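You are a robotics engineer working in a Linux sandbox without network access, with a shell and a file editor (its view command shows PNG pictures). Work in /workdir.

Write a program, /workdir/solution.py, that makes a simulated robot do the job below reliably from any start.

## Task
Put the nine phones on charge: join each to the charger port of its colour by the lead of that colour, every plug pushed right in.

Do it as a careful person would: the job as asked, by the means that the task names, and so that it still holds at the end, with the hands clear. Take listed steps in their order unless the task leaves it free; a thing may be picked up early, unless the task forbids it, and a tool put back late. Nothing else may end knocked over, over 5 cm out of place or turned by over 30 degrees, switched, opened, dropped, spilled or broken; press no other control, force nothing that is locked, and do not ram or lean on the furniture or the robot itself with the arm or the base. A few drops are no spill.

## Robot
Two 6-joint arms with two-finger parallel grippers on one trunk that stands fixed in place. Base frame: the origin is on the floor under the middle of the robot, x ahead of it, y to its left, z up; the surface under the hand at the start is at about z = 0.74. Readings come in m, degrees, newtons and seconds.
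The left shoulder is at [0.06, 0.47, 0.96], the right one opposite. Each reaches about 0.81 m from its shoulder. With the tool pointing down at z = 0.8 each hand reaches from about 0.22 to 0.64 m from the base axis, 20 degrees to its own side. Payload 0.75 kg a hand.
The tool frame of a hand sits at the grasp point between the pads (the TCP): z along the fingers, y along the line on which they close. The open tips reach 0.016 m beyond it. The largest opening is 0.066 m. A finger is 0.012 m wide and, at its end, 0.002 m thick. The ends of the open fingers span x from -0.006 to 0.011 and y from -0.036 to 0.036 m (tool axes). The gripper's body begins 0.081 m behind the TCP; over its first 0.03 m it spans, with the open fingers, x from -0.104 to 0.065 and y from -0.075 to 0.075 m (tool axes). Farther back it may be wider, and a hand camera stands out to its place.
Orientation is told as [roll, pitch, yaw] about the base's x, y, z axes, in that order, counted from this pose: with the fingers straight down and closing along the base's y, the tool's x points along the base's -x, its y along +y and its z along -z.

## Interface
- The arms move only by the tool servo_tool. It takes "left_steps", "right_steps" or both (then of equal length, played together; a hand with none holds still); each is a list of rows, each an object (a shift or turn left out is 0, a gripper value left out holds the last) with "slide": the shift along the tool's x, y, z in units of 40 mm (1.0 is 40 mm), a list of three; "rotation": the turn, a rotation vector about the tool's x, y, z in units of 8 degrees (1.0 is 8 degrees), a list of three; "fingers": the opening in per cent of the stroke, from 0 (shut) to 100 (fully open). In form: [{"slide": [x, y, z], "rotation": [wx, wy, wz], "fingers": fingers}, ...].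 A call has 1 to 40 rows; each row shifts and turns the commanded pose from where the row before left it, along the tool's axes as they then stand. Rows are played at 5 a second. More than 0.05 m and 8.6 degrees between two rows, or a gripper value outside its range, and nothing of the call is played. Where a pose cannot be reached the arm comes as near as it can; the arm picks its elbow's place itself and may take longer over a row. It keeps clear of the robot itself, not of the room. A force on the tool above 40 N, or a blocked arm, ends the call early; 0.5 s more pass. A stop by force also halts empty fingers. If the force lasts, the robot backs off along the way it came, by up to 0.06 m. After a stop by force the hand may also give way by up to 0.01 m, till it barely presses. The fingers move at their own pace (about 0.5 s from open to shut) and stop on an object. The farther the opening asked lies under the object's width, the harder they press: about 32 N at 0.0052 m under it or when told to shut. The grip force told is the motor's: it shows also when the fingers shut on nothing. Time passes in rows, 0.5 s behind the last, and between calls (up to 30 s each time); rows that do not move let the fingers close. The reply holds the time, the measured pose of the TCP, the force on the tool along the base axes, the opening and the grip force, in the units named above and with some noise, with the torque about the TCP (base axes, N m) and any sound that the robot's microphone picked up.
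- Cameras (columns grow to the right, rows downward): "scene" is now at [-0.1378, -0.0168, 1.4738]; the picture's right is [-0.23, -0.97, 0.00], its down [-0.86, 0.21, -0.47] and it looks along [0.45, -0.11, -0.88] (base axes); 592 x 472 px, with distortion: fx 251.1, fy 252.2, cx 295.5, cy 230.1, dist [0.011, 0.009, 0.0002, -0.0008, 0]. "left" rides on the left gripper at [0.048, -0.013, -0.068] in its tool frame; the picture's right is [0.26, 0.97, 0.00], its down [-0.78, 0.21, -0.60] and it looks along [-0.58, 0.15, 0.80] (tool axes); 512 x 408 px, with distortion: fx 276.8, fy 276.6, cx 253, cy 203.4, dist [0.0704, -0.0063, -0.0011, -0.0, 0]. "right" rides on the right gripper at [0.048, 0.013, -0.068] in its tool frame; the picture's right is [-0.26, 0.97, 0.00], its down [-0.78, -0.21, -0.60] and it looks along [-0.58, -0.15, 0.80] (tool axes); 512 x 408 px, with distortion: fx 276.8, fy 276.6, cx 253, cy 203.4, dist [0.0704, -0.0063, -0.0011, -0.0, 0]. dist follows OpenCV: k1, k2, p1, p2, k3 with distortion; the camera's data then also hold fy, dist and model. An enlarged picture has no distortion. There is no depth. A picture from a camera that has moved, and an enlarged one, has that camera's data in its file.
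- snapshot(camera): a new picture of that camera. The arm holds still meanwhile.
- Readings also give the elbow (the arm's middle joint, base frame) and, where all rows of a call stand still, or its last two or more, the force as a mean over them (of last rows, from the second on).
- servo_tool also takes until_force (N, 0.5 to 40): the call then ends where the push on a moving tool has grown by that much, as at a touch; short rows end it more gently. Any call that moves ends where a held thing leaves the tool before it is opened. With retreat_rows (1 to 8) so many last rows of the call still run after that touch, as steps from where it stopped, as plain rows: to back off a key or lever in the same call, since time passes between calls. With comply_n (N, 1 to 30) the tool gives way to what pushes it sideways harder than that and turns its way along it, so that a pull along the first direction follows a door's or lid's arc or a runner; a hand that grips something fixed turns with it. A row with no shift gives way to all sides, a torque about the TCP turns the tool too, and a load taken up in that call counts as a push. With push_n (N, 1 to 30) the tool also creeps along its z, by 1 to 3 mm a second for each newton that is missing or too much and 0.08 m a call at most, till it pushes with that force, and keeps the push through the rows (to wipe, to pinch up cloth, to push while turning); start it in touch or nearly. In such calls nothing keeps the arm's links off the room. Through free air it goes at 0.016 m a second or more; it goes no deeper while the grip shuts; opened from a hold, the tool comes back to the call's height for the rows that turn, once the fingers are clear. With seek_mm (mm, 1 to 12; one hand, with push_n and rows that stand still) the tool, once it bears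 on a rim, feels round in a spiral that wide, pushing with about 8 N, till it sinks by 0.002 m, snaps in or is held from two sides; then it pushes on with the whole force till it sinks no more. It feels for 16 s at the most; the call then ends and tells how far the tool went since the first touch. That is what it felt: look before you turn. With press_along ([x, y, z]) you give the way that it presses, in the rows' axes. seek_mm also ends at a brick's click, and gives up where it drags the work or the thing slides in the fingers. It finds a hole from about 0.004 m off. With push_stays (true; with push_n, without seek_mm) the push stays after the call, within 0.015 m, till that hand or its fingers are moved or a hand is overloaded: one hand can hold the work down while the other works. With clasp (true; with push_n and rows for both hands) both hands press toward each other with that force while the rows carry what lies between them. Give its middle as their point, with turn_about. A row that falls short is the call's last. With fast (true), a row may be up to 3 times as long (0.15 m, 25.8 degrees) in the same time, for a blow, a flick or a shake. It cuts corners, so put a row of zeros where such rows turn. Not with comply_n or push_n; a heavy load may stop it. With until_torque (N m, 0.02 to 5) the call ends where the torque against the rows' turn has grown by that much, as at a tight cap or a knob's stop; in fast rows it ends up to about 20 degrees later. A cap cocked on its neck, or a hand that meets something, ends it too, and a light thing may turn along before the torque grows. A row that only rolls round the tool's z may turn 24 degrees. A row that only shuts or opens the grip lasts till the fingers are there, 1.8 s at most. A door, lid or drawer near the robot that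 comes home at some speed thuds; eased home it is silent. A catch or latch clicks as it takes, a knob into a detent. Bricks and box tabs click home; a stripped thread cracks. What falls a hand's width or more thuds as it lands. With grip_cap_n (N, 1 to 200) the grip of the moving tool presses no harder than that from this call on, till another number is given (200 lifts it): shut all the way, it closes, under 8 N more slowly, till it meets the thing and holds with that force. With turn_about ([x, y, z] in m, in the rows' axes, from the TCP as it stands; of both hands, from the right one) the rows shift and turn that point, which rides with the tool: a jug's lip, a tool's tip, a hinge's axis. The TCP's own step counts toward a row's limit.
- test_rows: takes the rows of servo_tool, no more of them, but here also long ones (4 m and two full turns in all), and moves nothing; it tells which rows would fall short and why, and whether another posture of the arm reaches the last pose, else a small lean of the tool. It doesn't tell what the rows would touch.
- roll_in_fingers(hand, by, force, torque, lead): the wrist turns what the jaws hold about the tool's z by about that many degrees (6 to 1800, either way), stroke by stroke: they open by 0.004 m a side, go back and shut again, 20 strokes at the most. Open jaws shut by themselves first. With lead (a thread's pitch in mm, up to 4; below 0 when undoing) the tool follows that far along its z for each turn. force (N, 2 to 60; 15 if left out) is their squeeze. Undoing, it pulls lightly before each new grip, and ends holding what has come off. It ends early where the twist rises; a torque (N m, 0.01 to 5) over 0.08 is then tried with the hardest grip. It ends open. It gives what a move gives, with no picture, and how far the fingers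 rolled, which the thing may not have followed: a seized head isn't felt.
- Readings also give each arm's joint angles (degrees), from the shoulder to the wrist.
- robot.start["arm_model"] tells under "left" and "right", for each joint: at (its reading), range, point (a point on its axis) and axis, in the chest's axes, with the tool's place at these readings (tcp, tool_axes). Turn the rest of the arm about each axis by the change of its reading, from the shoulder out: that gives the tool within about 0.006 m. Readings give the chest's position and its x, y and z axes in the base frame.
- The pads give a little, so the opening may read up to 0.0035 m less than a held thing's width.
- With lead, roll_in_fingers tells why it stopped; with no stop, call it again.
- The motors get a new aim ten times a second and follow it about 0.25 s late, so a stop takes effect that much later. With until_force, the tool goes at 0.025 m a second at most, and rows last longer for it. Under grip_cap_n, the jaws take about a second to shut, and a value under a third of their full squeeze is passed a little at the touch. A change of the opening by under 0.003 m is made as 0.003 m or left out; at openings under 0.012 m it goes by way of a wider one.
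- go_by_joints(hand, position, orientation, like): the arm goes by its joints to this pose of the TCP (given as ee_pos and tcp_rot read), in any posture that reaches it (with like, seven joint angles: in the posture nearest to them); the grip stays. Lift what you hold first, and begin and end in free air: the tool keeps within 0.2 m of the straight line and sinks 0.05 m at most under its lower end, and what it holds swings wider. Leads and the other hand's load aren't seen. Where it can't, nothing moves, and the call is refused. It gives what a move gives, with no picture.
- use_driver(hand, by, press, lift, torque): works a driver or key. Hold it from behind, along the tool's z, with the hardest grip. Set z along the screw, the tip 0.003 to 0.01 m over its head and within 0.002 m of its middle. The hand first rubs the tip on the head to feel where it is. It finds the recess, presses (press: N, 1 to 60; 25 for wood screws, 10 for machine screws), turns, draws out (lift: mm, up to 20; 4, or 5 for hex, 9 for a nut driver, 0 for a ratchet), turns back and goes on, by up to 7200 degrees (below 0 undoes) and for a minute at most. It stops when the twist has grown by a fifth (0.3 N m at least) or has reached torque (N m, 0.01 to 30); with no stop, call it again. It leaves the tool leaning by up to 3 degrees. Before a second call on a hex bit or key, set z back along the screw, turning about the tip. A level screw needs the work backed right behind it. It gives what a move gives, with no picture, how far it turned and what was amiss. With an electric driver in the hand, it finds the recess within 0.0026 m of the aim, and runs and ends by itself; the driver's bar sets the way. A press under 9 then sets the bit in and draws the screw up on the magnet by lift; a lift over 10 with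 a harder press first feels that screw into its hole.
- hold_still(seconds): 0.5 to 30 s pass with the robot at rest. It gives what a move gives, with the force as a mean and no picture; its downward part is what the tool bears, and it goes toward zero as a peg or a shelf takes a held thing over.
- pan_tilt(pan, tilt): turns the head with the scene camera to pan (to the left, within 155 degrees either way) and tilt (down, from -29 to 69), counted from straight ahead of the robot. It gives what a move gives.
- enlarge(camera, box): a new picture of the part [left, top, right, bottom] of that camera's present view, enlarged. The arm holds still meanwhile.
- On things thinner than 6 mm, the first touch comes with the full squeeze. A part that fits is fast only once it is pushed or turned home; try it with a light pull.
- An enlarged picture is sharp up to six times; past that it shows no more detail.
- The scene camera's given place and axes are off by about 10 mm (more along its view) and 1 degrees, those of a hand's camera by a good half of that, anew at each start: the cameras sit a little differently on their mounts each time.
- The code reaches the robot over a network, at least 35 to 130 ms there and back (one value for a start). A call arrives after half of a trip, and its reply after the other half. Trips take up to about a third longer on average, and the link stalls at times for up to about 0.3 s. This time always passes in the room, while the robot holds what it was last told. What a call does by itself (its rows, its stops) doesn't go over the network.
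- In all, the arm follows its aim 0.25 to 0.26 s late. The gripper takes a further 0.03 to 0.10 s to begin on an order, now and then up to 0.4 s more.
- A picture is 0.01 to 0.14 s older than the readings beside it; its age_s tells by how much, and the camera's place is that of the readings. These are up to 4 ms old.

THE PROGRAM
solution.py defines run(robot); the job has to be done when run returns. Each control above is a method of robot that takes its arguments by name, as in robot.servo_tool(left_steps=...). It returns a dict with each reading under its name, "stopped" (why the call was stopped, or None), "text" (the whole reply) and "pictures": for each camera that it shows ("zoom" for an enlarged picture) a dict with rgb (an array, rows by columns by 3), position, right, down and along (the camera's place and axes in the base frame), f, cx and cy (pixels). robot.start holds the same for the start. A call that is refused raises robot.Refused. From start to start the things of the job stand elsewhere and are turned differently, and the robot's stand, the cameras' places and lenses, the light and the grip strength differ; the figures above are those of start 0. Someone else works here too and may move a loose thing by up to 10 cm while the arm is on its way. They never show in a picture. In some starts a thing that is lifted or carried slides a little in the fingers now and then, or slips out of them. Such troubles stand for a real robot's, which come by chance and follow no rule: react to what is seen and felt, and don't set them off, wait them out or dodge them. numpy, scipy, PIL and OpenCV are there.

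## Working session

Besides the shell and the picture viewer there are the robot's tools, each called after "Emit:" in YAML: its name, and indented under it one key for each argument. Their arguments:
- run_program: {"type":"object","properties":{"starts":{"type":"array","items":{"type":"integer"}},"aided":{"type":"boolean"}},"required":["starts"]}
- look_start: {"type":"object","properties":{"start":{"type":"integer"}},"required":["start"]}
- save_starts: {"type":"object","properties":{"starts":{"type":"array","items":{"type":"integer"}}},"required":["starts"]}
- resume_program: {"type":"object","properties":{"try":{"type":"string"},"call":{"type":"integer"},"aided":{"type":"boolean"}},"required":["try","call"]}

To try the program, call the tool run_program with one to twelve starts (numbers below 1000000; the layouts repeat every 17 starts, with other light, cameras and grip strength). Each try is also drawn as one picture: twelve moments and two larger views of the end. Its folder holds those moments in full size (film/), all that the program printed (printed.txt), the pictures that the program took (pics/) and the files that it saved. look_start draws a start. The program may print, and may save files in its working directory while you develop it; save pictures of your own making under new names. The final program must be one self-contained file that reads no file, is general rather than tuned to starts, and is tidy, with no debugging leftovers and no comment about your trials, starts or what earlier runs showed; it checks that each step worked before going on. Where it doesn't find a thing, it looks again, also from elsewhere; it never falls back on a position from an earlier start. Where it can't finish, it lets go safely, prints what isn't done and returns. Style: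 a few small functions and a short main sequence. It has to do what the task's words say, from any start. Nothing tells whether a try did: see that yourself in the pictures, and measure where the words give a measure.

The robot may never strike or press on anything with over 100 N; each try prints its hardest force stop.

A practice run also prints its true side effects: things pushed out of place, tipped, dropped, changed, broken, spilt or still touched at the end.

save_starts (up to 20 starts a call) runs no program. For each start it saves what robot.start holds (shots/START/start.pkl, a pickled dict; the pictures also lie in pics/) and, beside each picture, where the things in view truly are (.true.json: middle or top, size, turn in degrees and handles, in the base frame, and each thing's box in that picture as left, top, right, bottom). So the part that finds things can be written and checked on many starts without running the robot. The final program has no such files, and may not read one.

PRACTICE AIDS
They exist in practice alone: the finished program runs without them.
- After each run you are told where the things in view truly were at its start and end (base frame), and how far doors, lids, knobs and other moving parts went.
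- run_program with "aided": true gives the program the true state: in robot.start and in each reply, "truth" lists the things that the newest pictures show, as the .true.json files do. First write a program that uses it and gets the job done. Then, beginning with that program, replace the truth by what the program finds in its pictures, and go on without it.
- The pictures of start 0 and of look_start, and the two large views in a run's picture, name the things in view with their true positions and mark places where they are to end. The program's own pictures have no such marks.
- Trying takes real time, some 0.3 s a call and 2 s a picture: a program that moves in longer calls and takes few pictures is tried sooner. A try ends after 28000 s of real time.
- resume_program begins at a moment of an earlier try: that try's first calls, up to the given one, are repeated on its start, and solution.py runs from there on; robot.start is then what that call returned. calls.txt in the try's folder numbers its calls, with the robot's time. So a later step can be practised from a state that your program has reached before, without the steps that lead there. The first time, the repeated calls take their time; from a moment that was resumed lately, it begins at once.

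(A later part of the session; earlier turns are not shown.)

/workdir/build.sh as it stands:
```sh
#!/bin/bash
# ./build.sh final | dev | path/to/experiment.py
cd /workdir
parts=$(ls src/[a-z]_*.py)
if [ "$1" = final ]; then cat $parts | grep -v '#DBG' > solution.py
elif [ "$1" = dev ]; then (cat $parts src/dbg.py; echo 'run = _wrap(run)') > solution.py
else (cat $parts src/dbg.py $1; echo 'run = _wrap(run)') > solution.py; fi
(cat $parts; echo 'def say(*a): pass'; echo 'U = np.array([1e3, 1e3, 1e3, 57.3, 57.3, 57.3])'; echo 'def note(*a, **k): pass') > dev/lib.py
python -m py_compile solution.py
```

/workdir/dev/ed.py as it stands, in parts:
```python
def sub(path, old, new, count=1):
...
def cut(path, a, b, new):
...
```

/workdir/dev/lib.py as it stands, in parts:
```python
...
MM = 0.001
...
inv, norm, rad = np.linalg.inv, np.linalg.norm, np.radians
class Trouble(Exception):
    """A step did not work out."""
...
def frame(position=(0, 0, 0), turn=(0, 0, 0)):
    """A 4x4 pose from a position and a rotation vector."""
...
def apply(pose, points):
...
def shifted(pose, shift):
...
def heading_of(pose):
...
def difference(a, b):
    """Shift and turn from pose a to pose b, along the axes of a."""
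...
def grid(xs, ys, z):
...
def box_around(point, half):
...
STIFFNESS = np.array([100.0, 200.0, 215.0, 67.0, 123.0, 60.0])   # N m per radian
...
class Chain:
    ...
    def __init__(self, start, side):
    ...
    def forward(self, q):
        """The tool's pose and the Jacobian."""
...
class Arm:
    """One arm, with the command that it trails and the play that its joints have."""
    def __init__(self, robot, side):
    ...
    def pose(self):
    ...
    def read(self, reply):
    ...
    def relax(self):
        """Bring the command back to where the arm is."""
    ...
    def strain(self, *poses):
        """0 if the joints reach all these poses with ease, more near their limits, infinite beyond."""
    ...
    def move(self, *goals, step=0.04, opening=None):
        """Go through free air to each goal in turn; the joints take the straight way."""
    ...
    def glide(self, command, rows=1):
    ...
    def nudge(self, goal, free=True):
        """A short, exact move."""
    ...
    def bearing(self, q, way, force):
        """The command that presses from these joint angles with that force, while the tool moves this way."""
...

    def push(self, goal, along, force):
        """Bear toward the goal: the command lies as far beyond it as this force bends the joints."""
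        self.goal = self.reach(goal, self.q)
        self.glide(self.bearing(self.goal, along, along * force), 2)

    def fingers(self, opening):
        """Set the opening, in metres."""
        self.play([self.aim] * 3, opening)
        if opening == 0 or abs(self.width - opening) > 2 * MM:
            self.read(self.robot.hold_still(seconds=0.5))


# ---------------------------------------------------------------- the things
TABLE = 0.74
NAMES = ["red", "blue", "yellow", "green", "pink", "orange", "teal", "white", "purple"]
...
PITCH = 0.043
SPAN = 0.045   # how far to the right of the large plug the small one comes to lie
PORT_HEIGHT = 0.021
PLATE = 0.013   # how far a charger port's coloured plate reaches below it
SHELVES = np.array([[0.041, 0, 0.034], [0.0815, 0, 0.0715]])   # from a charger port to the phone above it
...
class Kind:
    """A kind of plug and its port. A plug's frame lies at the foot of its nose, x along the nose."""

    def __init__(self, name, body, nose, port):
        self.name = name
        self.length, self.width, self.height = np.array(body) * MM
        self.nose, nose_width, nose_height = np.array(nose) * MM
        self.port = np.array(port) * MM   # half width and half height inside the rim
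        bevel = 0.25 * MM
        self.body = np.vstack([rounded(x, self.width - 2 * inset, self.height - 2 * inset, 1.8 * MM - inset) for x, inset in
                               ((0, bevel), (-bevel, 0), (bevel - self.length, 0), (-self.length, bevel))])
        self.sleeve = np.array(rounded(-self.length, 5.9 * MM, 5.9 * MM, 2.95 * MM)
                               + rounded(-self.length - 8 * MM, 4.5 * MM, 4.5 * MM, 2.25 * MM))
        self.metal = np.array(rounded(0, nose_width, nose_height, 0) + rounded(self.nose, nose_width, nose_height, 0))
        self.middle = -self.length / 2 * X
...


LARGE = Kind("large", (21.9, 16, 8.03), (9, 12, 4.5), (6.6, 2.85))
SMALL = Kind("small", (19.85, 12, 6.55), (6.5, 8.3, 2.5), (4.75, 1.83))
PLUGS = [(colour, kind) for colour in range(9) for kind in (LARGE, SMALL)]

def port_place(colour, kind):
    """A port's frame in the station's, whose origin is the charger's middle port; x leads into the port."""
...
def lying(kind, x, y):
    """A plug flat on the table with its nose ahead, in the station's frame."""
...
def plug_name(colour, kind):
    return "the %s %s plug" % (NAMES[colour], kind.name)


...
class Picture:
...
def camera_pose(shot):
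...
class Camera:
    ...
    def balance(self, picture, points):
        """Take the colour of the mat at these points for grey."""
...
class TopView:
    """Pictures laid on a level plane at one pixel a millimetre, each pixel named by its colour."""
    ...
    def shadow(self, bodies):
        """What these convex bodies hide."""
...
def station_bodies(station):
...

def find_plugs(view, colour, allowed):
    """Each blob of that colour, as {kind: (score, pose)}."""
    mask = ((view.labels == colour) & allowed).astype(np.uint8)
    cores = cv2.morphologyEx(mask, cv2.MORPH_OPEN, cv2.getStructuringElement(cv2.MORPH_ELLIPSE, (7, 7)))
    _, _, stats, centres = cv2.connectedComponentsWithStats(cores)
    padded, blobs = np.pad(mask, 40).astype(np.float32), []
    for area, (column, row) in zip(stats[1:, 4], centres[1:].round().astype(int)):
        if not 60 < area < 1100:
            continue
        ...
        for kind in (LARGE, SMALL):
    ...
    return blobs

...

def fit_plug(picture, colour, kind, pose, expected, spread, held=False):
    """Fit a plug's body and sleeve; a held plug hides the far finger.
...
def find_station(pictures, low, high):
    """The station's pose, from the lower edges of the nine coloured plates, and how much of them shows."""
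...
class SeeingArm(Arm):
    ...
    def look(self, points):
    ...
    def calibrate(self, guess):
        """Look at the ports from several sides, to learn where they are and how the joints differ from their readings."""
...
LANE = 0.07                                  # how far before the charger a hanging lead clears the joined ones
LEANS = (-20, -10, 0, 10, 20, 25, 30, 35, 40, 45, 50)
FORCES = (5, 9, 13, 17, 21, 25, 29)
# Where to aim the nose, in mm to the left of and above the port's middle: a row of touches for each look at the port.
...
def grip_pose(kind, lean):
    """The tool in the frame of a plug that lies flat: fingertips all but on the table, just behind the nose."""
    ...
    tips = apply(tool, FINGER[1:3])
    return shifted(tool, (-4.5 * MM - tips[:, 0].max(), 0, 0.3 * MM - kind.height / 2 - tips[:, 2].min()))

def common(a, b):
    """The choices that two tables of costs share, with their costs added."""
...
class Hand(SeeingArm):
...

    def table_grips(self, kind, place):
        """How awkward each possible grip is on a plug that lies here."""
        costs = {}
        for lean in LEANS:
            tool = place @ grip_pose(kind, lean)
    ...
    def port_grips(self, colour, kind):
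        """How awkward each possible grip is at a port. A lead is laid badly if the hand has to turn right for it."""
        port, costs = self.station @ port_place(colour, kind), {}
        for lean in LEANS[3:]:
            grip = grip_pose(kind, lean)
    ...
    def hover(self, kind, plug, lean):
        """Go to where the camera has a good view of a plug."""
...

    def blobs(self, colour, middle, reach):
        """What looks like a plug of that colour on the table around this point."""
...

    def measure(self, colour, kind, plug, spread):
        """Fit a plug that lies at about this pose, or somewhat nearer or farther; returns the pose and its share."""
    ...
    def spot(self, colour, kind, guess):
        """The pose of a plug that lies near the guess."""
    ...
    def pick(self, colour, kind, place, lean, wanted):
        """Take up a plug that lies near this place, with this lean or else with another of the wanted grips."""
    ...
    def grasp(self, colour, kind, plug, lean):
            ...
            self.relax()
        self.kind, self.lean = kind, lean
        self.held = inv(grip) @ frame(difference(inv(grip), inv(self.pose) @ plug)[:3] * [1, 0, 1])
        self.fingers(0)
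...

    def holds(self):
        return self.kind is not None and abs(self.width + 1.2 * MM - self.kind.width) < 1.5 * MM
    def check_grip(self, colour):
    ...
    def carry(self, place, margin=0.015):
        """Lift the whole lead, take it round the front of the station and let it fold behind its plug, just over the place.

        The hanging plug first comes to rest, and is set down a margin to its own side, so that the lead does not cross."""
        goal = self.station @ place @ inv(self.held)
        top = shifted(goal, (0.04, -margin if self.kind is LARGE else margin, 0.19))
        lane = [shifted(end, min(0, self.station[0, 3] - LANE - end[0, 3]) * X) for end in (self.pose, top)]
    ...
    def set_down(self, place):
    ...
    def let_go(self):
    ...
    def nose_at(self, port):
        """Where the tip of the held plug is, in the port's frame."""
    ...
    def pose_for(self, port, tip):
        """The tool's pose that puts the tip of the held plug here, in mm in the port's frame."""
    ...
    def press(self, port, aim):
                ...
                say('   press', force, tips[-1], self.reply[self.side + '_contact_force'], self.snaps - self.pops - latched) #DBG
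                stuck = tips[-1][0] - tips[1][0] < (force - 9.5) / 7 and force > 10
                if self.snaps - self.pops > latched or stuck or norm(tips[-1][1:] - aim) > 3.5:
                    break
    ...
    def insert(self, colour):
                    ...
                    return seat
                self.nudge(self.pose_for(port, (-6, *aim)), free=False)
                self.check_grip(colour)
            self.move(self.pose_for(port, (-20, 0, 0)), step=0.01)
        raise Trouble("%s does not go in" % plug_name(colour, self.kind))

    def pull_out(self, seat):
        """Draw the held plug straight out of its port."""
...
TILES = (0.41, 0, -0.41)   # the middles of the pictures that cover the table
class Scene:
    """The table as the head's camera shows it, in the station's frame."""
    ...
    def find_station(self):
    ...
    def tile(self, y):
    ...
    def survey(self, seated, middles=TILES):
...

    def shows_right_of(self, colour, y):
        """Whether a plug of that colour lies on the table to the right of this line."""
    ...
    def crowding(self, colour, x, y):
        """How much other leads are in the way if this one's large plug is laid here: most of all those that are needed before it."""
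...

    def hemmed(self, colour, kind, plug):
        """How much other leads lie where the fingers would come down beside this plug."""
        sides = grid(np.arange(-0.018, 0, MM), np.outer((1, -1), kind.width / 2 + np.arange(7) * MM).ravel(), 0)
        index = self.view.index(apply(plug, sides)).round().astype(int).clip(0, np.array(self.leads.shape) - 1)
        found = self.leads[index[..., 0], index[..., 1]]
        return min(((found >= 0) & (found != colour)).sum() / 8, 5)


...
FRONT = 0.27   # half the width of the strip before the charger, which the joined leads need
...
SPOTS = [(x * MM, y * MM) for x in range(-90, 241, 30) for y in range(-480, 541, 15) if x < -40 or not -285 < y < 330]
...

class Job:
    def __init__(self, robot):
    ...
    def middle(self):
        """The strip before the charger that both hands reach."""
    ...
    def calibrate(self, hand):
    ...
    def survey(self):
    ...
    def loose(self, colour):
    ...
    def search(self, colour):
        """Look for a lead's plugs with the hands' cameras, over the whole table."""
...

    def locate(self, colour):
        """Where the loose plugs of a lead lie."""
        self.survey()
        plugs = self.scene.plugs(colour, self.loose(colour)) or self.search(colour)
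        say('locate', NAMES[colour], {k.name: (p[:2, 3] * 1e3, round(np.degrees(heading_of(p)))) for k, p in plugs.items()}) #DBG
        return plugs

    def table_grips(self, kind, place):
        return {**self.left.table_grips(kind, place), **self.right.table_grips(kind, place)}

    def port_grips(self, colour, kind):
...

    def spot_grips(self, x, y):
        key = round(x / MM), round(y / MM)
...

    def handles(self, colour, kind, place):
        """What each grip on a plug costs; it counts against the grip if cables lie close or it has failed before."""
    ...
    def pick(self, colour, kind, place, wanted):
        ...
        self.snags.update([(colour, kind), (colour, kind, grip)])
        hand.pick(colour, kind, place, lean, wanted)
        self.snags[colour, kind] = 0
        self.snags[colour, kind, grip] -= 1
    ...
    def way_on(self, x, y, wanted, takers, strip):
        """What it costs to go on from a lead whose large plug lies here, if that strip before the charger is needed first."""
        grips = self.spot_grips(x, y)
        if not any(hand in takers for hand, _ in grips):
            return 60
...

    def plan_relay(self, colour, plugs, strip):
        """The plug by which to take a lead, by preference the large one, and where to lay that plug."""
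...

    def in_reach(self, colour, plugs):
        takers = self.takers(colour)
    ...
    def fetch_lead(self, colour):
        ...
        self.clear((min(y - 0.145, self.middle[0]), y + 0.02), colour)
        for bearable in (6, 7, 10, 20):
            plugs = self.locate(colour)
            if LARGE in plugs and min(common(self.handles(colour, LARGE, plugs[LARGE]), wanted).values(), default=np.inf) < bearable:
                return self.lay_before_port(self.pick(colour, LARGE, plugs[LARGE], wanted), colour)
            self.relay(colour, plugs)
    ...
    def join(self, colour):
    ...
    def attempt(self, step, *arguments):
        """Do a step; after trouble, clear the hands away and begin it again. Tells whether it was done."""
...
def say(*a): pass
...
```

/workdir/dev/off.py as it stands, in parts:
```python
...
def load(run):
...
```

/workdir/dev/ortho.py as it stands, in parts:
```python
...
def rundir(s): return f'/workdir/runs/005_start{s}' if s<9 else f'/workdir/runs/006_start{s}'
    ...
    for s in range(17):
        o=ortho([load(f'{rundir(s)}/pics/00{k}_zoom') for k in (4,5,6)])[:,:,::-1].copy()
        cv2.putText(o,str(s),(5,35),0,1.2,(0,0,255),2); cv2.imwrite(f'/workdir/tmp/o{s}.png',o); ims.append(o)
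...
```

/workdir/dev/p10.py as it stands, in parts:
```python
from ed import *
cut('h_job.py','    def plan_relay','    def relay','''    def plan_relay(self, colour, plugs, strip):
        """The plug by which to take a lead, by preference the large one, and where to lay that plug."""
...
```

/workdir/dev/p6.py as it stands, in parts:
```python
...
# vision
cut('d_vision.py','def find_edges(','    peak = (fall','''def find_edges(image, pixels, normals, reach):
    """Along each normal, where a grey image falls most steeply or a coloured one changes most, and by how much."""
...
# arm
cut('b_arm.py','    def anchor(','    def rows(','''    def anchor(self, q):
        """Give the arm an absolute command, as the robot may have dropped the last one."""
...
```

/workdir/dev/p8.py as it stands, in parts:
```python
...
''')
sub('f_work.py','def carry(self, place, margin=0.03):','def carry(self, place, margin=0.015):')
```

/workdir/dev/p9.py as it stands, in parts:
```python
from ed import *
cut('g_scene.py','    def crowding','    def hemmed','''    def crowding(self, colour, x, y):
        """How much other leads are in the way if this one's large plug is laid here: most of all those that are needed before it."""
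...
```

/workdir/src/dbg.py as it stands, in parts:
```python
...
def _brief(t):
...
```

```bash
cd /workdir && cat > dev/e20.py <<'E'
def run(robot):
    D = pickle.load(open('/workdir/runs/030_start78/log.pkl', 'rb'))
    P = {e['call']: e for e in D['log'] if e['tag'] == 'play'}
    robot.start = {**D['start'], **robot.start}
    arm = Arm(robot, 'right'); arm.aim = P[588]['path'][-1]; base = arm.aim.copy(); q0 = arm.q.copy(); p0 = arm.pose
    J = arm.chain.forward(q0)[1]
    def show(tag):
        print(tag, (arm.pose - p0)[:3, 3] * 1e3, 'over %.1f' % (1e3 * norm((arm.motors.forward(arm.aim)[0] - arm.pose)[:3, 3])), np.degrees(arm.aim - arm.q)[0].round(2), arm.reply['right_contact_force'], arm.snaps)
    def add(f, rows=1):
        arm.glide(base + J[:3].T @ np.array(f, float) / STIFFNESS, rows); show(f)
    mode = open('/workdir/dev/mode.txt').read().strip()
    show('start')
    try:
        if mode == 'B':
            for f in np.arange(.5, 9, .5):
                add((f, 0, 0))
                if arm.snaps: break
        if mode == 'A':
            d = arm.pose[:3, :3].T @ X
            for k in range(2):
                r = robot.servo_tool(right_steps=[{'slide': [0, 0, 0]}] * 10, push_n=30, press_along=d.tolist()); arm.read(r); show('push'); print(_brief(r['text']))
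                if arm.snaps: break
        if mode == 'C':
            for f in eval(open('/workdir/dev/mode2.txt').read()):
                add(f)
                if arm.snaps: break
    except Trouble as t:
        print(t)
    arm.relax(); show('relaxed')
E
echo B > dev/mode.txt; ./build.sh dev/e20.py
```

```text
(no output)
```

Emit:
resume_program:
  try: "runs/030_start78"
  call: 588

```text
start 78: the program ran to its end; ended at 685 s after 6 calls; force stops 0; side effects: ch pink lead a is still touched; ch green lead is still touched; picture: runs/031_start78/film.png
truly, at the start (base frame, m): red charging lead middle [0.303, 0.277, 0.742]; red large plug middle [0.367, 0.327, 0.744], turned -67.0 degrees; red small plug middle [0.382, 0.287, 0.743], turned -67.0 degrees; blue charging lead middle [0.505, -0.236, 0.742]; blue large plug middle [0.585, -0.262, 0.744], turned -122.0 degrees; blue small plug middle [0.558, -0.294, 0.743], turned -122.0 degrees; yellow charging lead middle [0.352, 0.354, 0.742]; yellow large plug middle [0.418, 0.401, 0.744], turned -68.0 degrees; yellow small plug middle [0.432, 0.362, 0.743], turned -68.0 degrees; green charging lead middle [0.45, -0.403, 0.742]; green large plug middle [0.505, -0.342, 0.744], turned -57.0 degrees; green small plug middle [0.526, -0.378, 0.743], turned -57.0 degrees; pink charging lead middle [0.279, -0.271, 0.742]; pink large plug middle [0.354, -0.239, 0.744], turned -82.0 degrees; pink small plug middle [0.358, -0.279, 0.743], turned -83.0 degrees; orange charging lead middle [0.595, 0.312, 0.742]
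truly, at the end (base frame, m): red charging lead middle [0.421, 0.181, 0.772]; red large plug middle [0.469, 0.202, 0.762], turned -90.0 degrees; red small plug middle [0.51, 0.202, 0.797], turned -90.0 degrees; blue charging lead middle [0.451, 0.135, 0.805]; blue large plug middle [0.47, 0.159, 0.762], turned -90.0 degrees; yellow charging lead middle [0.455, 0.219, 0.744]; yellow large plug middle [0.472, 0.137, 0.744], turned -178.0 degrees; yellow small plug middle [0.486, 0.273, 0.747], turned -11.0 degrees; green charging lead middle [0.464, 0.065, 0.796]; green large plug middle [0.47, 0.073, 0.762], turned -90.0 degrees; pink charging lead middle [0.374, -0.003, 0.747]; pink large plug middle [0.469, 0.029, 0.762], turned -89.0 degrees; pink small plug middle [0.408, -0.094, 0.743], turned -138.0 degrees; orange charging lead middle [0.597, -0.345, 0.743]; orange large plug middle [0.681, -0.329, 0.745], turned -98.0 degrees; orange small plug middle [0.662, -0.4, 0.743], turned -114.0 degrees
start [0. 0. 0.] over 82.9 -6.43 [-20.4, -5.5, -1.1] 0
(np.float64(0.5), 0, 0) [0.2 0.1 0.1] over 84.5 -6.55 [-22.9, -11.4, -1.4] 0
(np.float64(1.0), 0, 0) [ 0.1  0.1 -0. ] over 86.3 -6.69 [-18.4, -0.5, -1.4] 0
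(np.float64(1.5), 0, 0) [ 0.2  0.3 -0. ] over 88.1 -6.83 [-19.6, -3.2, -0.9] 0
(np.float64(2.0), 0, 0) [ 0.2  0.2 -0. ] over 89.8 -6.96 [-16.0, 4.1, -1.8] 0
(np.float64(2.5), 0, 0) [3.4 0.  0.5] over 88.8 -6.82 [-16.0, 0.8, -4.4] 1
relaxed [ 3.9 -2.9  0.2] over 16.0 0.18 [-7.8, -13.1, 2.1] 1
```

```bash
cd /workdir && sed -i "s/                add(f)\n//" dev/e20.py && python - <<'E'
s=open('/workdir/dev/e20.py').read()
s=s.replace("""                add(f)
                if arm.snaps: break""","""                add(f)""")
open('/workdir/dev/e20.py','w').write(s)
E
echo C > dev/mode.txt; echo "[(f,0,0) for f in (1.5,3,4,4.5,5,5.5,6,7,8,9,10)]" > dev/mode2.txt; ./build.sh dev/e20.py
```

```text
(no output)
```

Emit:
resume_program:
  try: "runs/030_start78"
  call: 588

```text
start 78: the program ran to its end; ended at 684 s after 5 calls; force stops 0; side effects: ch pink lead a is still touched; ch green lead is still touched; picture: runs/032_start78/film.png
truly, at the start (base frame, m): red charging lead middle [0.303, 0.277, 0.742]; red large plug middle [0.367, 0.327, 0.744], turned -67.0 degrees; red small plug middle [0.382, 0.287, 0.743], turned -67.0 degrees; blue charging lead middle [0.505, -0.236, 0.742]; blue large plug middle [0.585, -0.262, 0.744], turned -122.0 degrees; blue small plug middle [0.558, -0.294, 0.743], turned -122.0 degrees; yellow charging lead middle [0.352, 0.354, 0.742]; yellow large plug middle [0.418, 0.401, 0.744], turned -68.0 degrees; yellow small plug middle [0.432, 0.362, 0.743], turned -68.0 degrees; green charging lead middle [0.45, -0.403, 0.742]; green large plug middle [0.505, -0.342, 0.744], turned -57.0 degrees; green small plug middle [0.526, -0.378, 0.743], turned -57.0 degrees; pink charging lead middle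 [0.279, -0.271, 0.742]; pink large plug middle [0.354, -0.239, 0.744], turned -82.0 degrees; pink small plug middle [0.358, -0.279, 0.743], turned -83.0 degrees; orange charging lead middle [0.595, 0.312, 0.742]
truly, at the end (base frame, m): red charging lead middle [0.421, 0.181, 0.772]; red large plug middle [0.469, 0.202, 0.762], turned -90.0 degrees; red small plug middle [0.51, 0.202, 0.797], turned -90.0 degrees; blue charging lead middle [0.451, 0.135, 0.805]; blue large plug middle [0.47, 0.159, 0.762], turned -90.0 degrees; yellow charging lead middle [0.455, 0.219, 0.744]; yellow large plug middle [0.472, 0.137, 0.744], turned -178.0 degrees; yellow small plug middle [0.486, 0.273, 0.747], turned -11.0 degrees; green charging lead middle [0.463, 0.065, 0.796]; green large plug middle [0.47, 0.073, 0.762], turned -90.0 degrees; pink charging lead middle [0.373, -0.004, 0.747]; pink large plug middle [0.467, 0.03, 0.762], turned -89.0 degrees; pink small plug middle [0.408, -0.094, 0.743], turned -137.0 degrees; orange charging lead middle [0.597, -0.345, 0.743]; orange large plug middle [0.681, -0.329, 0.745], turned -98.0 degrees; white charging lead middle [0.551, -0.475, 0.743]
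start [0. 0. 0.] over 82.9 -6.43 [-20.4, -5.5, -1.1] 0
(1.5, 0, 0) [ 0.1  0.2 -0. ] over 88.1 -6.83 [-18.4, -2.9, -1.2] 0
(3, 0, 0) [ 0.3  0.4 -0. ] over 93.2 -7.24 [-21.9, -3.4, -1.9] 0
the right arm was stopped
relaxed [ 2.4 -2.9 -0. ] over 14.7 -0.01 [-4.4, -10.0, 2.7] 0
```

```bash
cd /workdir && echo A > dev/mode.txt
```

```text
(no output)
```

Emit:
resume_program:
  try: "runs/030_start78"
  call: 588

```text
start 78: the program ran to its end; ended at 682 s after 2 calls; force stops 1, the hardest at 40 N; side effects: ch pink lead a is still touched; ch green lead is still touched; picture: runs/033_start78/film.png
truly, at the start (base frame, m): red charging lead middle [0.303, 0.277, 0.742]; red large plug middle [0.367, 0.327, 0.744], turned -67.0 degrees; red small plug middle [0.382, 0.287, 0.743], turned -67.0 degrees; blue charging lead middle [0.505, -0.236, 0.742]; blue large plug middle [0.585, -0.262, 0.744], turned -122.0 degrees; blue small plug middle [0.558, -0.294, 0.743], turned -122.0 degrees; yellow charging lead middle [0.352, 0.354, 0.742]; yellow large plug middle [0.418, 0.401, 0.744], turned -68.0 degrees; yellow small plug middle [0.432, 0.362, 0.743], turned -68.0 degrees; green charging lead middle [0.45, -0.403, 0.742]; green large plug middle [0.505, -0.342, 0.744], turned -57.0 degrees; green small plug middle [0.526, -0.378, 0.743], turned -57.0 degrees; pink charging lead middle [0.279, -0.271, 0.742]; pink large plug middle [0.354, -0.239, 0.744], turned -82.0 degrees; pink small plug middle [0.358, -0.279, 0.743], turned -83.0 degrees; orange charging lead middle [0.595, 0.312, 0.742]
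truly, at the end (base frame, m): red charging lead middle [0.421, 0.181, 0.772]; red large plug middle [0.469, 0.202, 0.762], turned -90.0 degrees; red small plug middle [0.51, 0.202, 0.797], turned -90.0 degrees; blue charging lead middle [0.451, 0.135, 0.805]; blue large plug middle [0.47, 0.159, 0.762], turned -90.0 degrees; yellow charging lead middle [0.455, 0.219, 0.744]; yellow large plug middle [0.472, 0.137, 0.744], turned -178.0 degrees; yellow small plug middle [0.486, 0.273, 0.747], turned -11.0 degrees; green charging lead middle [0.464, 0.066, 0.796]; green large plug middle [0.47, 0.073, 0.762], turned -90.0 degrees; pink charging lead middle [0.375, -0.003, 0.747]; pink large plug middle [0.47, 0.03, 0.762], turned -90.0 degrees; pink small plug middle [0.408, -0.094, 0.743], turned -138.0 degrees; orange charging lead middle [0.597, -0.345, 0.743]; orange large plug middle [0.681, -0.329, 0.745], turned -98.0 degrees; white charging lead middle [0.551, -0.475, 0.743]
start [0. 0. 0.] over 82.9 -6.43 [-20.4, -5.5, -1.1] 0
push [6.6 1.2 4.9] over 77.0 -5.94 [0.3, -1.4, 4.0] 1
heard: snap | stopped in row 4 (right hand): the force on the tool passed its limit at 40 N (the readings are from after the stop); the commanded pose is now the measured one
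relaxed [ 4.3 -2.   0.2] over 20.6 -0.0 [-1.0, -0.2, 1.5] 1
```

```bash
cd /workdir && python - <<'E'
s=open('/workdir/dev/e20.py').read()
s=s.replace("for k in range(2):","for k in (18,21,24,27,30):").replace("* 10, push_n=30","* 5, push_n=k").replace("show('push')","show('push %d'%k)")
open('/workdir/dev/e20.py','w').write(s)
E
./build.sh dev/e20.py
```

```text
(no output)
```

Emit:
resume_program:
  try: "runs/030_start78"
  call: 588

```text
start 78: the program ran to its end; ended at 682 s after 2 calls; force stops 0; side effects: ch pink lead a is still touched; ch green lead is still touched; picture: runs/034_start78/film.png
truly, at the start (base frame, m): red charging lead middle [0.303, 0.277, 0.742]; red large plug middle [0.367, 0.327, 0.744], turned -67.0 degrees; red small plug middle [0.382, 0.287, 0.743], turned -67.0 degrees; blue charging lead middle [0.505, -0.236, 0.742]; blue large plug middle [0.585, -0.262, 0.744], turned -122.0 degrees; blue small plug middle [0.558, -0.294, 0.743], turned -122.0 degrees; yellow charging lead middle [0.352, 0.354, 0.742]; yellow large plug middle [0.418, 0.401, 0.744], turned -68.0 degrees; yellow small plug middle [0.432, 0.362, 0.743], turned -68.0 degrees; green charging lead middle [0.45, -0.403, 0.742]; green large plug middle [0.505, -0.342, 0.744], turned -57.0 degrees; green small plug middle [0.526, -0.378, 0.743], turned -57.0 degrees; pink charging lead middle [0.279, -0.271, 0.742]; pink large plug middle [0.354, -0.239, 0.744], turned -82.0 degrees; pink small plug middle [0.358, -0.279, 0.743], turned -83.0 degrees; orange charging lead middle [0.595, 0.312, 0.742]
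truly, at the end (base frame, m): red charging lead middle [0.421, 0.181, 0.772]; red large plug middle [0.469, 0.202, 0.762], turned -90.0 degrees; red small plug middle [0.51, 0.202, 0.797], turned -90.0 degrees; blue charging lead middle [0.451, 0.135, 0.805]; blue large plug middle [0.47, 0.159, 0.762], turned -90.0 degrees; yellow charging lead middle [0.455, 0.219, 0.744]; yellow large plug middle [0.472, 0.137, 0.744], turned -178.0 degrees; yellow small plug middle [0.486, 0.273, 0.747], turned -11.0 degrees; green charging lead middle [0.464, 0.065, 0.796]; green large plug middle [0.47, 0.073, 0.762], turned -90.0 degrees; pink charging lead middle [0.375, -0.003, 0.747]; pink large plug middle [0.47, 0.03, 0.762], turned -89.0 degrees; pink small plug middle [0.408, -0.094, 0.743], turned -138.0 degrees; orange charging lead middle [0.597, -0.345, 0.743]; orange large plug middle [0.681, -0.329, 0.745], turned -98.0 degrees; white charging lead middle [0.551, -0.475, 0.743]
start [0. 0. 0.] over 82.9 -6.43 [-20.4, -5.5, -1.1] 0
push 18 [5.  1.1 0. ] over 79.8 -6.02 [-31.6, -21.8, 2.7] 1
heard: snap
relaxed [ 4.5 -2.4  0.2] over 16.0 0.12 [-8.4, -14.2, 4.4] 1
```

```bash
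cd /workdir && cd dev && cat > p11.py <<'E'
from ed import *
# --- the last newtons by the robot itself
cut('b_arm.py','    def push(self','    def fingers','''    def push(self, goal, along, force):
        """Bear toward the goal: the command lies as far beyond it as this force bends the joints.

        Past 21 N such a command would count as a blocked arm, so the robot's own pressing adds the rest."""
        self.goal = self.reach(goal, self.q)
        if force <= 21:
            self.glide(self.bearing(self.goal, along, along * force), 2)
        else:
            rows = {self.side + "_steps": [{"slide": [0, 0, 0]}] * 5}
            self.read(self.robot.servo_tool(**rows, push_n=force - 8, press_along=(along @ self.pose[:3, :3]).tolist()))

''')
# --- the cable as a handle
sub('c_model.py','''    def __init__(self, name, body, nose, port):
        self.name = name
''','''    def __init__(self, name, body, nose, port):
        self.name, self.leans = name, (-20, -10, 0, 10, 20, 25, 30, 35, 40, 45, 50)
        self.toe = -4.5 * MM   # how far forward the fingertips may come
''')
sub('c_model.py','''LARGE = Kind("large", ''','''LARGE = Kind("large plug", ''')
sub('c_model.py','''SMALL = Kind("small", (19.85, 12, 6.55), (6.5, 8.3, 2.5), (4.75, 1.83))
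''','''SMALL = Kind("small plug", (19.85, 12, 6.55), (6.5, 8.3, 2.5), (4.75, 1.83))
CABLE = SimpleNamespace(name="cable", width=3.2 * MM, height=3.2 * MM, toe=5 * MM, leans=(-10, 0, 10))
''')
sub('c_model.py','''CABLE = SimpleNamespace(name="cable", width=3.2 * MM, height=3.2 * MM, toe=5 * MM, leans=(-10, 0, 10))
''','''CABLE = namedtuple("Cable", "name width height toe leans")("cable", 3.2 * MM, 3.2 * MM, 5 * MM, (-10, 0, 10))
''')
sub('c_model.py','''"the %s %s plug" %''','''"the %s %s" %''')
sub('c_model.py','''SPAN = 0.045   # how far to the right of the large plug the small one comes to lie
''','''SPAN = 0.045   # how far to the right of the large plug the small one comes to lie
BEND = np.array([-0.14, -0.021, 0])   # and where, from there, the middle of the cable does
''')
sub('d_vision.py','''def fit_plug(''','''def cable_places(view, mask):
    """Places on a lead's cable, its middle first; x runs along the cable, and its ends lie toward y."""
    points, plugs = view.points[mask], view.points[thick_parts(mask) > 0]
    off_middle = [abs(norm(plugs - point, axis=1).min(initial=1) - 0.125) for point in points]
    for point in points[np.argsort(off_middle)[::30]]:
        near = points[norm(points - point, axis=1) < 9 * MM]
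        _, (length, width, *_), (along, *_) = np.linalg.svd(np.vstack([near - near.mean(0), (0, 0, 0)]))
        if len(near) > 30 and width < 0.35 * length:
            along = along * np.sign(np.cross(along, points.mean(0) - point)[2])
            yield frame(near.mean(0) + (CABLE.height / 2 - 0.004) * Z, np.arctan2(along[1], along[0]) * Z)


def fit_plug(''')
sub('d_vision.py','''def find_plugs(view''','''def thick_parts(mask):
    return cv2.morphologyEx(mask.astype(np.uint8), cv2.MORPH_OPEN, cv2.getStructuringElement(cv2.MORPH_ELLIPSE, (7, 7)))


def find_plugs(view''')
sub('d_vision.py','''    mask = ((view.labels == colour) & allowed).astype(np.uint8)
    cores = cv2.morphologyEx(mask, cv2.MORPH_OPEN, cv2.getStructuringElement(cv2.MORPH_ELLIPSE, (7, 7)))
    _, _, stats, centres = cv2.connectedComponentsWithStats(cores)
''','''    mask = (view.labels == colour) & allowed
    _, _, stats, centres = cv2.connectedComponentsWithStats(thick_parts(mask))
''')
sub('f_work.py','''LEANS = (-20, -10, 0, 10, 20, 25, 30, 35, 40, 45, 50)
''','')
sub('f_work.py','FORCES = (5, 9, 13, 17, 21, 25, 29)','FORCES = (5, 9, 13, 17, 21, 25, 29, 33)')
sub('f_work.py','(-4.5 * MM - tips[:, 0].max(), 0,','(kind.toe - tips[:, 0].max(), 0,')
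sub('f_work.py','for lean in LEANS:','for lean in kind.leans:')
sub('f_work.py','for lean in LEANS[3:]:','for lean in kind.leans[3:]:')
cut('f_work.py','    def blobs(','    def measure(','''    def top_view(self, middle, reach):
        return TopView([self.look(box_around(middle, [reach, reach, 0]))], middle[:2] - reach, middle[:2] + reach, middle[2])

    def blobs(self, colour, middle, reach):
        """What looks like a plug of that colour on the table around this point."""
        view = self.top_view(middle, reach)
        return find_plugs(view, colour, ~view.shadow(station_bodies(self.station)))

''')
cut('f_work.py','''        self.kind, self.lean = kind, lean
''','    def holds','''        self.pinch(colour, kind, lean, inv(grip) @ frame(difference(inv(grip), inv(self.pose) @ plug)[:3] * [1, 0, 1]))

    def pick_cable(self, colour, place, lean):
        """Take up a cable that passes near this place, with the fingertips on the table."""
        cable, grip, self.home = self.station @ place, grip_pose(CABLE, lean), place
        self.hover(CABLE, cable, lean)
        for reach, height in ((0.03, 0.025), (0.012, 0.008)):
            view = self.top_view(cable[:3, 3], reach)
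            offsets = view.points[view.labels == colour] - cable[:3, 3]
            if len(offsets) < 20:
                raise Trouble("the %s cable is not where it was" % NAMES[colour])
            nearest = offsets[norm(offsets, axis=1).argmin()]
            cable = shifted(cable, offsets[norm(offsets - nearest, axis=1) < 6 * MM].mean(0))
            say('   cable', len(offsets), difference(self.station @ place, cable)[:3] * 1e3) #DBG
            self.move(shifted(cable @ grip, height * Z), step=0.02, opening=0.016)
        self.nudge(shifted(cable @ grip, -7 * MM * Z), free=False)
        self.relax()
        say('   at grip', difference(cable @ grip, self.pose) * U, self.reply[self.side + '_contact_force']) #DBG
        self.pinch(colour, CABLE, lean, inv(grip))

    def pinch(self, colour, kind, lean, held):
        """Shut the fingers; their opening has to be that of the one thing."""
        self.kind, self.lean, self.held = kind, lean, held
        self.fingers(0)
        if not self.holds() or self.width > kind.width - 0.4 * MM:
            say('   width', self.width) #DBG
            self.let_go()
            raise Trouble("the fingers did not shut on %s alone" % plug_name(colour, kind))

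''')
sub('f_work.py','''        """Lift the whole lead, take it round the front of the station and let it fold behind its plug, just over the place.

        The hanging plug first comes to rest, and is set down a margin to its own side, so that the lead does not cross."""''',
'''        """Lift the whole lead, take it round the front of the station and let it down till the grip is just over the place.

        What hangs first comes to rest. It is set down ahead, and a single plug a margin to its own side, so that nothing crosses."""''')
sub('f_work.py','''top = shifted(goal, (0.04, -margin if self.kind is LARGE else margin, 0.19))''','''top = shifted(goal, {LARGE: (0.04, -margin, 0.19), SMALL: (0.04, margin, 0.19), CABLE: (0.16, 0, 0.16)}[self.kind])''')
sub('f_work.py','''                stuck = tips[-1][0] - tips[1][0] < (force - 9.5) / 7 and force > 10
                if self.snaps - self.pops > latched or stuck or norm(tips[-1][1:] - aim) > 3.5:''','''                stuck = 10 < force <= 21 and tips[-1][0] - tips[1][0] < (force - 9.5) / 7
                if self.snaps - self.pops > latched or stuck or norm(tips[-1][1:] - aim) > 3 + force / 10:''')
sub('f_work.py','''                self.nudge(self.pose_for(port, (-6, *aim)), free=False)
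                self.check_grip(colour)''','''                self.nudge(self.pose_for(port, (-6, *aim)), free=False)
                self.check_grip(colour)
                if self.nose_at(port)[0] > max(depth, 0) + MM:
                    self.pull_out(port)''')
sub('g_scene.py','''    def shows_right_of''','''    def cable(self, colour):
        return cable_places(self.view, self.leads == colour)

    def shows_right_of''')
cut('g_scene.py','    def hemmed','','''    def hemmed(self, colour, kind, plug):
        """How much other leads lie where the fingers would come down beside this plug or cable."""
        sides = grid(kind.toe + np.arange(-13, 4) * MM, np.outer((1, -1), kind.width / 2 + np.arange(7) * MM).ravel(), 0)
        index = self.view.index(apply(plug, sides)).round().astype(int).clip(0, np.array(self.leads.shape) - 1)
        found = self.leads[index[..., 0], index[..., 1]]
        return min(((found >= 0) & (found != colour)).sum() / 3, 8)
''')
cut('h_job.py','    def locate(','    def table_grips','''    def locate(self, colour):
        """Where the loose plugs of a lead lie; a lead that is all loose may show no more than its cable."""
        self.survey()
        plugs = self.scene.plugs(colour, self.loose(colour))
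        if not plugs and (len(self.loose(colour)) == 1 or next(self.scene.cable(colour), None) is None):
            plugs = self.search(colour)
        say('locate', NAMES[colour], {k.name: (p[:2, 3] * 1e3, round(np.degrees(heading_of(p)))) for k, p in plugs.items()}) #DBG
        return plugs

''')
cut('h_job.py','    def spot_grips(','    def handles','''    def spot_grips(self, kind, place):
        """The grips with which a thing can be laid down here with ease."""
        key = kind, place.round(3).tobytes()
        if key not in self.known:
            self.known[key] = {(hand, lean): cost for (hand, lean), cost in self.table_grips(kind, place).items()
                               if hand.strain(hand.station @ place @ grip_pose(kind, lean)) < 1}
        return self.known[key]

''')
sub('h_job.py','''        hand.pick(colour, kind, place, lean, wanted)
''','''        if kind is CABLE:
            hand.pick_cable(colour, place, lean)
        else:
            hand.pick(colour, kind, place, lean, wanted)
''')
sub('h_job.py','grips = self.spot_grips(x, y)\n        if not any','grips = self.spot_grips(LARGE, lying(LARGE, x, y))\n        if not any')
cut('h_job.py','    def plan_relay(','    def in_reach','''    def holds_on(self, colour, plugs):
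        """The ways to take a lead up: the cost, the kind and place of the hold, and where that is to lie from the large plug's spot.

        The cable serves where the large plug is hard to get at, and to turn over a lead that lies upside down."""
        holds = [(0, LARGE, plugs[LARGE], frame())] if LARGE in plugs and not upside_down(plugs) else []
        for rank, place in enumerate(self.scene.cable(colour)):
            holds += [(3 + rank / 3, CABLE, place @ frame(turn=turn * Z), frame(BEND, (turn + (upside_down(plugs) - 0.5) * np.pi) * Z))
                      for turn in (0, np.pi)]
        return holds

    def plan_relay(self, colour, plugs, strip):
        """The kind and place of the hold by which to take a lead, and where to lay that."""
        wanted = self.port_grips(colour, LARGE)
        takers = self.takers(colour) if strip else {hand for hand, _ in wanted}
        taken = min([port_place(*plug)[1, 3] - 0.07 for plug in self.seats], default=1)
        spots = sorted((self.scene.crowding(colour, x, y) + abs(x + 0.06) * 2 + abs(y) * 2, x, y)
                       for x, y in SPOTS if not taken < y < FRONT + 0.03)
        holds = [(extra, self.handles(colour, kind, place), kind, place, offset) for extra, kind, place, offset in self.holds_on(colour, plugs)]
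        for _, handles, kind, place, offset in sorted(holds, key=lambda hold: hold[0] + min(hold[1].values(), default=np.inf)):
            best = np.inf, None
            for least, x, y in spots if handles else ():
                goal = lying(kind, x, y) @ offset
                ways = common(handles, self.spot_grips(kind, goal)) if least < best[0] else {}
                if ways:
                    cost = least + min(ways.values()) + self.way_on(x, y, wanted, takers, strip)
                    best = min(best, (cost, goal), key=lambda option: option[0])
            if best[1] is not None:
                say('relay', NAMES[colour], strip and np.round(strip, 2), round(best[0], 1), kind.name, 'FLIP' * upside_down(plugs), place[:2, 3] * 1e3, round(np.degrees(heading_of(place))), '->', best[1][:2, 3] * 1e3, round(np.degrees(heading_of(best[1])))) #DBG
                return kind, place, best[1]
        raise Trouble("no hand can take the %s lead" % NAMES[colour])

    def relay(self, colour, plugs, strip=None):
        """Lay a lead somewhere better: outside that strip, or else within reach of a hand that can plug it in."""
        kind, place, goal = self.plan_relay(colour, plugs, strip)
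        hand = self.pick(colour, kind, place, self.spot_grips(kind, goal))
        hand.carry(goal)
        hand.check_grip(colour)
        hand.set_down(goal)

''')
sub('h_job.py','''class Job:''','''def upside_down(plugs):
    """Whether a lead lies with its small plug to the left of its large one."""
    return len(plugs) == 2 and difference(plugs[LARGE], plugs[SMALL])[1] > 0.015 and plugs[LARGE][:3, 0] @ plugs[SMALL][:3, 0] > 0.3


class Job:''')
sub('h_job.py','''            if LARGE in plugs and min(common(self.handles(colour, LARGE, plugs[LARGE]), wanted).values(), default=np.inf) < bearable:
''','''            handles = self.handles(colour, LARGE, plugs[LARGE]) if LARGE in plugs and not upside_down(plugs) else {}
            if min(common(handles, wanted).values(), default=np.inf) < bearable:
''')
sub('h_job.py','for bearable in (6, 7, 10, 20):','for bearable in (6, 6, 7, 10, 20):')
sub('h_job.py',"'FLIP' * upside_down(plugs)","'FLIP' * bool(upside_down(plugs))")
E
python p11.py && cat > e21.py <<'E'
def run(robot):
    job = Job(robot)
    job.find_station()
    for hand in job.hands: job.calibrate(hand)
    global upside_down
    true = upside_down
    def by_cable(colour, flip):
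        global upside_down
        plugs = job.locate(colour)
        say('mirrored', true(plugs))
        upside_down = lambda p: flip
        job.relay(colour, {}, None if colour in (7,) else job.middle)
        upside_down = true
    for colour, flip in ((7, False), (7, True), (7, True), (4, True), (4, True), (2, True), (2, False), (2, True)):
        say('=== TEST', NAMES[colour], flip)
        job.patience = 1; job.attempt(by_cable, colour, flip); upside_down = true
    job.survey()
E
cd .. && ./build.sh dev/e21.py && python - <<'E'
import pickle
s=pickle.load(open('/workdir/shots/0/start.pkl','rb')); print(s['arm_model']['left']['range'])
E
cd dev; cat > a44.py <<'E'
import sys, pickle, json
import lib; from lib import *
from tools import load
from ortho import rundir
for s in range(17):
    shots=[load(f'{rundir(s)}/pics/00{k}_zoom') for k in (4,5,6)]
    c=Camera(None,'scene',shots[1]); c.balance(Picture(shots[1],camera_pose(shots[1]),c.grey),grid(np.arange(.3,.42,.004),np.arange(-.2,.2,.004),TABLE))
    S=Scene.__new__(Scene); S.tile=lambda y: Picture(shots[TILES.index(y)],camera_pose(shots[TILES.index(y)]),c.grey)
    S.station=find_station([S.tile(y) for y in TILES],(.3,-.5),(.7,.5))[1]; S.survey(set())
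    out=[]; off=[]
    for k in range(9):
        P=S.plugs(k,[LARGE,SMALL])
        if len(P)<2: out.append(NAMES[k]+' missing'); continue
        h=S.hemmed(k,LARGE,P[LARGE])
        if h: out.append('%s %.1f'%(NAMES[k],h))
        if upside_down(P): out.append(NAMES[k]+' UP')
        p=next(S.cable(k),None); d=difference(P[LARGE],p) if p is not None else np.zeros(6); off.append('(%.0f %.0f %.0f)'%(d[0]*1e3,d[1]*1e3,np.degrees(d[5])))
    print(s,out,' '.join(off))
E
python a44.py
```

```text
[[-175.0, 175.0], [-104.0, 70.0], [0.0, 0.0], [2.0, 178.0], [-175.0, 175.0], [-105.0, 126.0], [-175.0, 175.0]]
0 [] (-85 -46 4) (-86 -45 5) (-141 -17 -90) (-141 -18 -96) (-93 -35 -3) (-145 -15 -90) (-142 -29 -80) (-140 -24 -88) (-142 -10 -102)
1 [] (-79 -1 -177) (-106 -19 -88) (-139 -15 -83) (-137 -12 -102) (-132 -30 -41) (-132 9 -129) (-108 -16 -80) (-139 -24 -88) (-120 -46 -12)
2 [] (-110 6 179) (-141 -13 -98) (-137 -2 -84) (-141 -14 -95) (-108 -35 -3) (-142 -16 -97) (-143 -20 -89) (-137 -31 -51) (-138 -12 -111)
3 [] (-135 -37 -63) (-138 -31 -70) (-139 -19 -92) (-141 -14 -99) (-133 -32 -50) (-138 -27 -85) (-126 -21 -92) (-139 -22 -87) (-103 -45 3)
4 ['orange missing'] (-77 3 176) (-139 -21 -91) (-137 -21 -80) (-137 -21 -90) (-141 -11 -100) (-63 -114 -25) (-138 -21 -87) (-96 3 180)
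5 [] (-123 -41 -9) (-142 -14 -96) (-113 -47 -0) (-145 -19 -94) (-92 -3 -177) (-89 6 173) (-145 -24 -87) (-145 -21 -78) (-147 -19 -92)
6 [] (-106 6 176) (-145 -22 -84) (-140 5 -96) (-147 -28 -76) (-46 1 178) (-147 -22 -81) (-146 -27 -88) (-144 -16 -105) (-139 -32 -80)
7 [] (-145 -27 -78) (-147 -16 -96) (-147 -21 -88) (-144 -22 -85) (-94 -37 -4) (-148 -20 -90) (-147 -26 -87) (-144 -17 -104) (-114 -43 -1)
8 [] (-141 -27 -88) (-140 -20 -84) (-84 -41 0) (-141 -16 -88) (-110 -37 -3) (-142 -22 -98) (-142 -21 -90) (-141 -17 -97) (-139 -22 -91)
9 [] (-143 -20 -93) (-142 -21 -95) (-104 -44 -1) (-141 -25 -84) (-104 -36 -4) (-107 -31 -96) (-145 -17 -99) (-143 -21 -88) (-81 -42 3)
10 ['red 1.0'] (-134 -35 -35) (-144 -11 -102) (-143 -16 -80) (-139 -26 -83) (-100 -34 -0) (-143 -23 -91) (-116 -10 -78) (-141 -26 -78) (-77 2 180)
11 [] (-69 -42 1) (-138 -12 -94) (-70 -42 2) (-138 -29 -74) (-139 -23 -87) (-140 -14 -94) (-139 -20 -94) (-140 -15 -96) (-138 -25 -84)
12 [] (-141 -26 -75) (-142 -23 -84) (-141 -24 -86) (-142 -17 -95) (-67 -39 -1) (-142 -13 -101) (-140 -25 -88) (-144 -16 -94) (-75 -41 2)
13 [] (-70 -41 1) (-139 -27 -85) (-138 -25 -89) (-144 -13 -92) (-94 -34 -6) (-137 -20 -79) (-100 -97 -60) (-140 -16 -100) (-137 -9 -127)
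14 ['yellow 8.0'] (-122 5 -171) (-142 -36 -84) (-140 -24 -87) (-140 -19 -93) (-143 -15 -76) (-141 -24 -87) (-141 -17 -91) (-141 -22 -91) (-76 -40 -0)
15 [] (-141 -18 -80) (-141 -19 -92) (-86 -42 1) (-142 -22 -94) (-94 -2 -178) (-141 -22 -93) (-139 -29 -87) (-141 -11 -100) (-78 -42 4)
16 ['purple 7.3'] (-97 5 177) (-140 -20 -75) (-102 -47 1) (-140 -17 -97) (-96 6 176) (-143 -24 -91) (-143 -24 -86) (-140 -25 -85) (-108 7 179)
```

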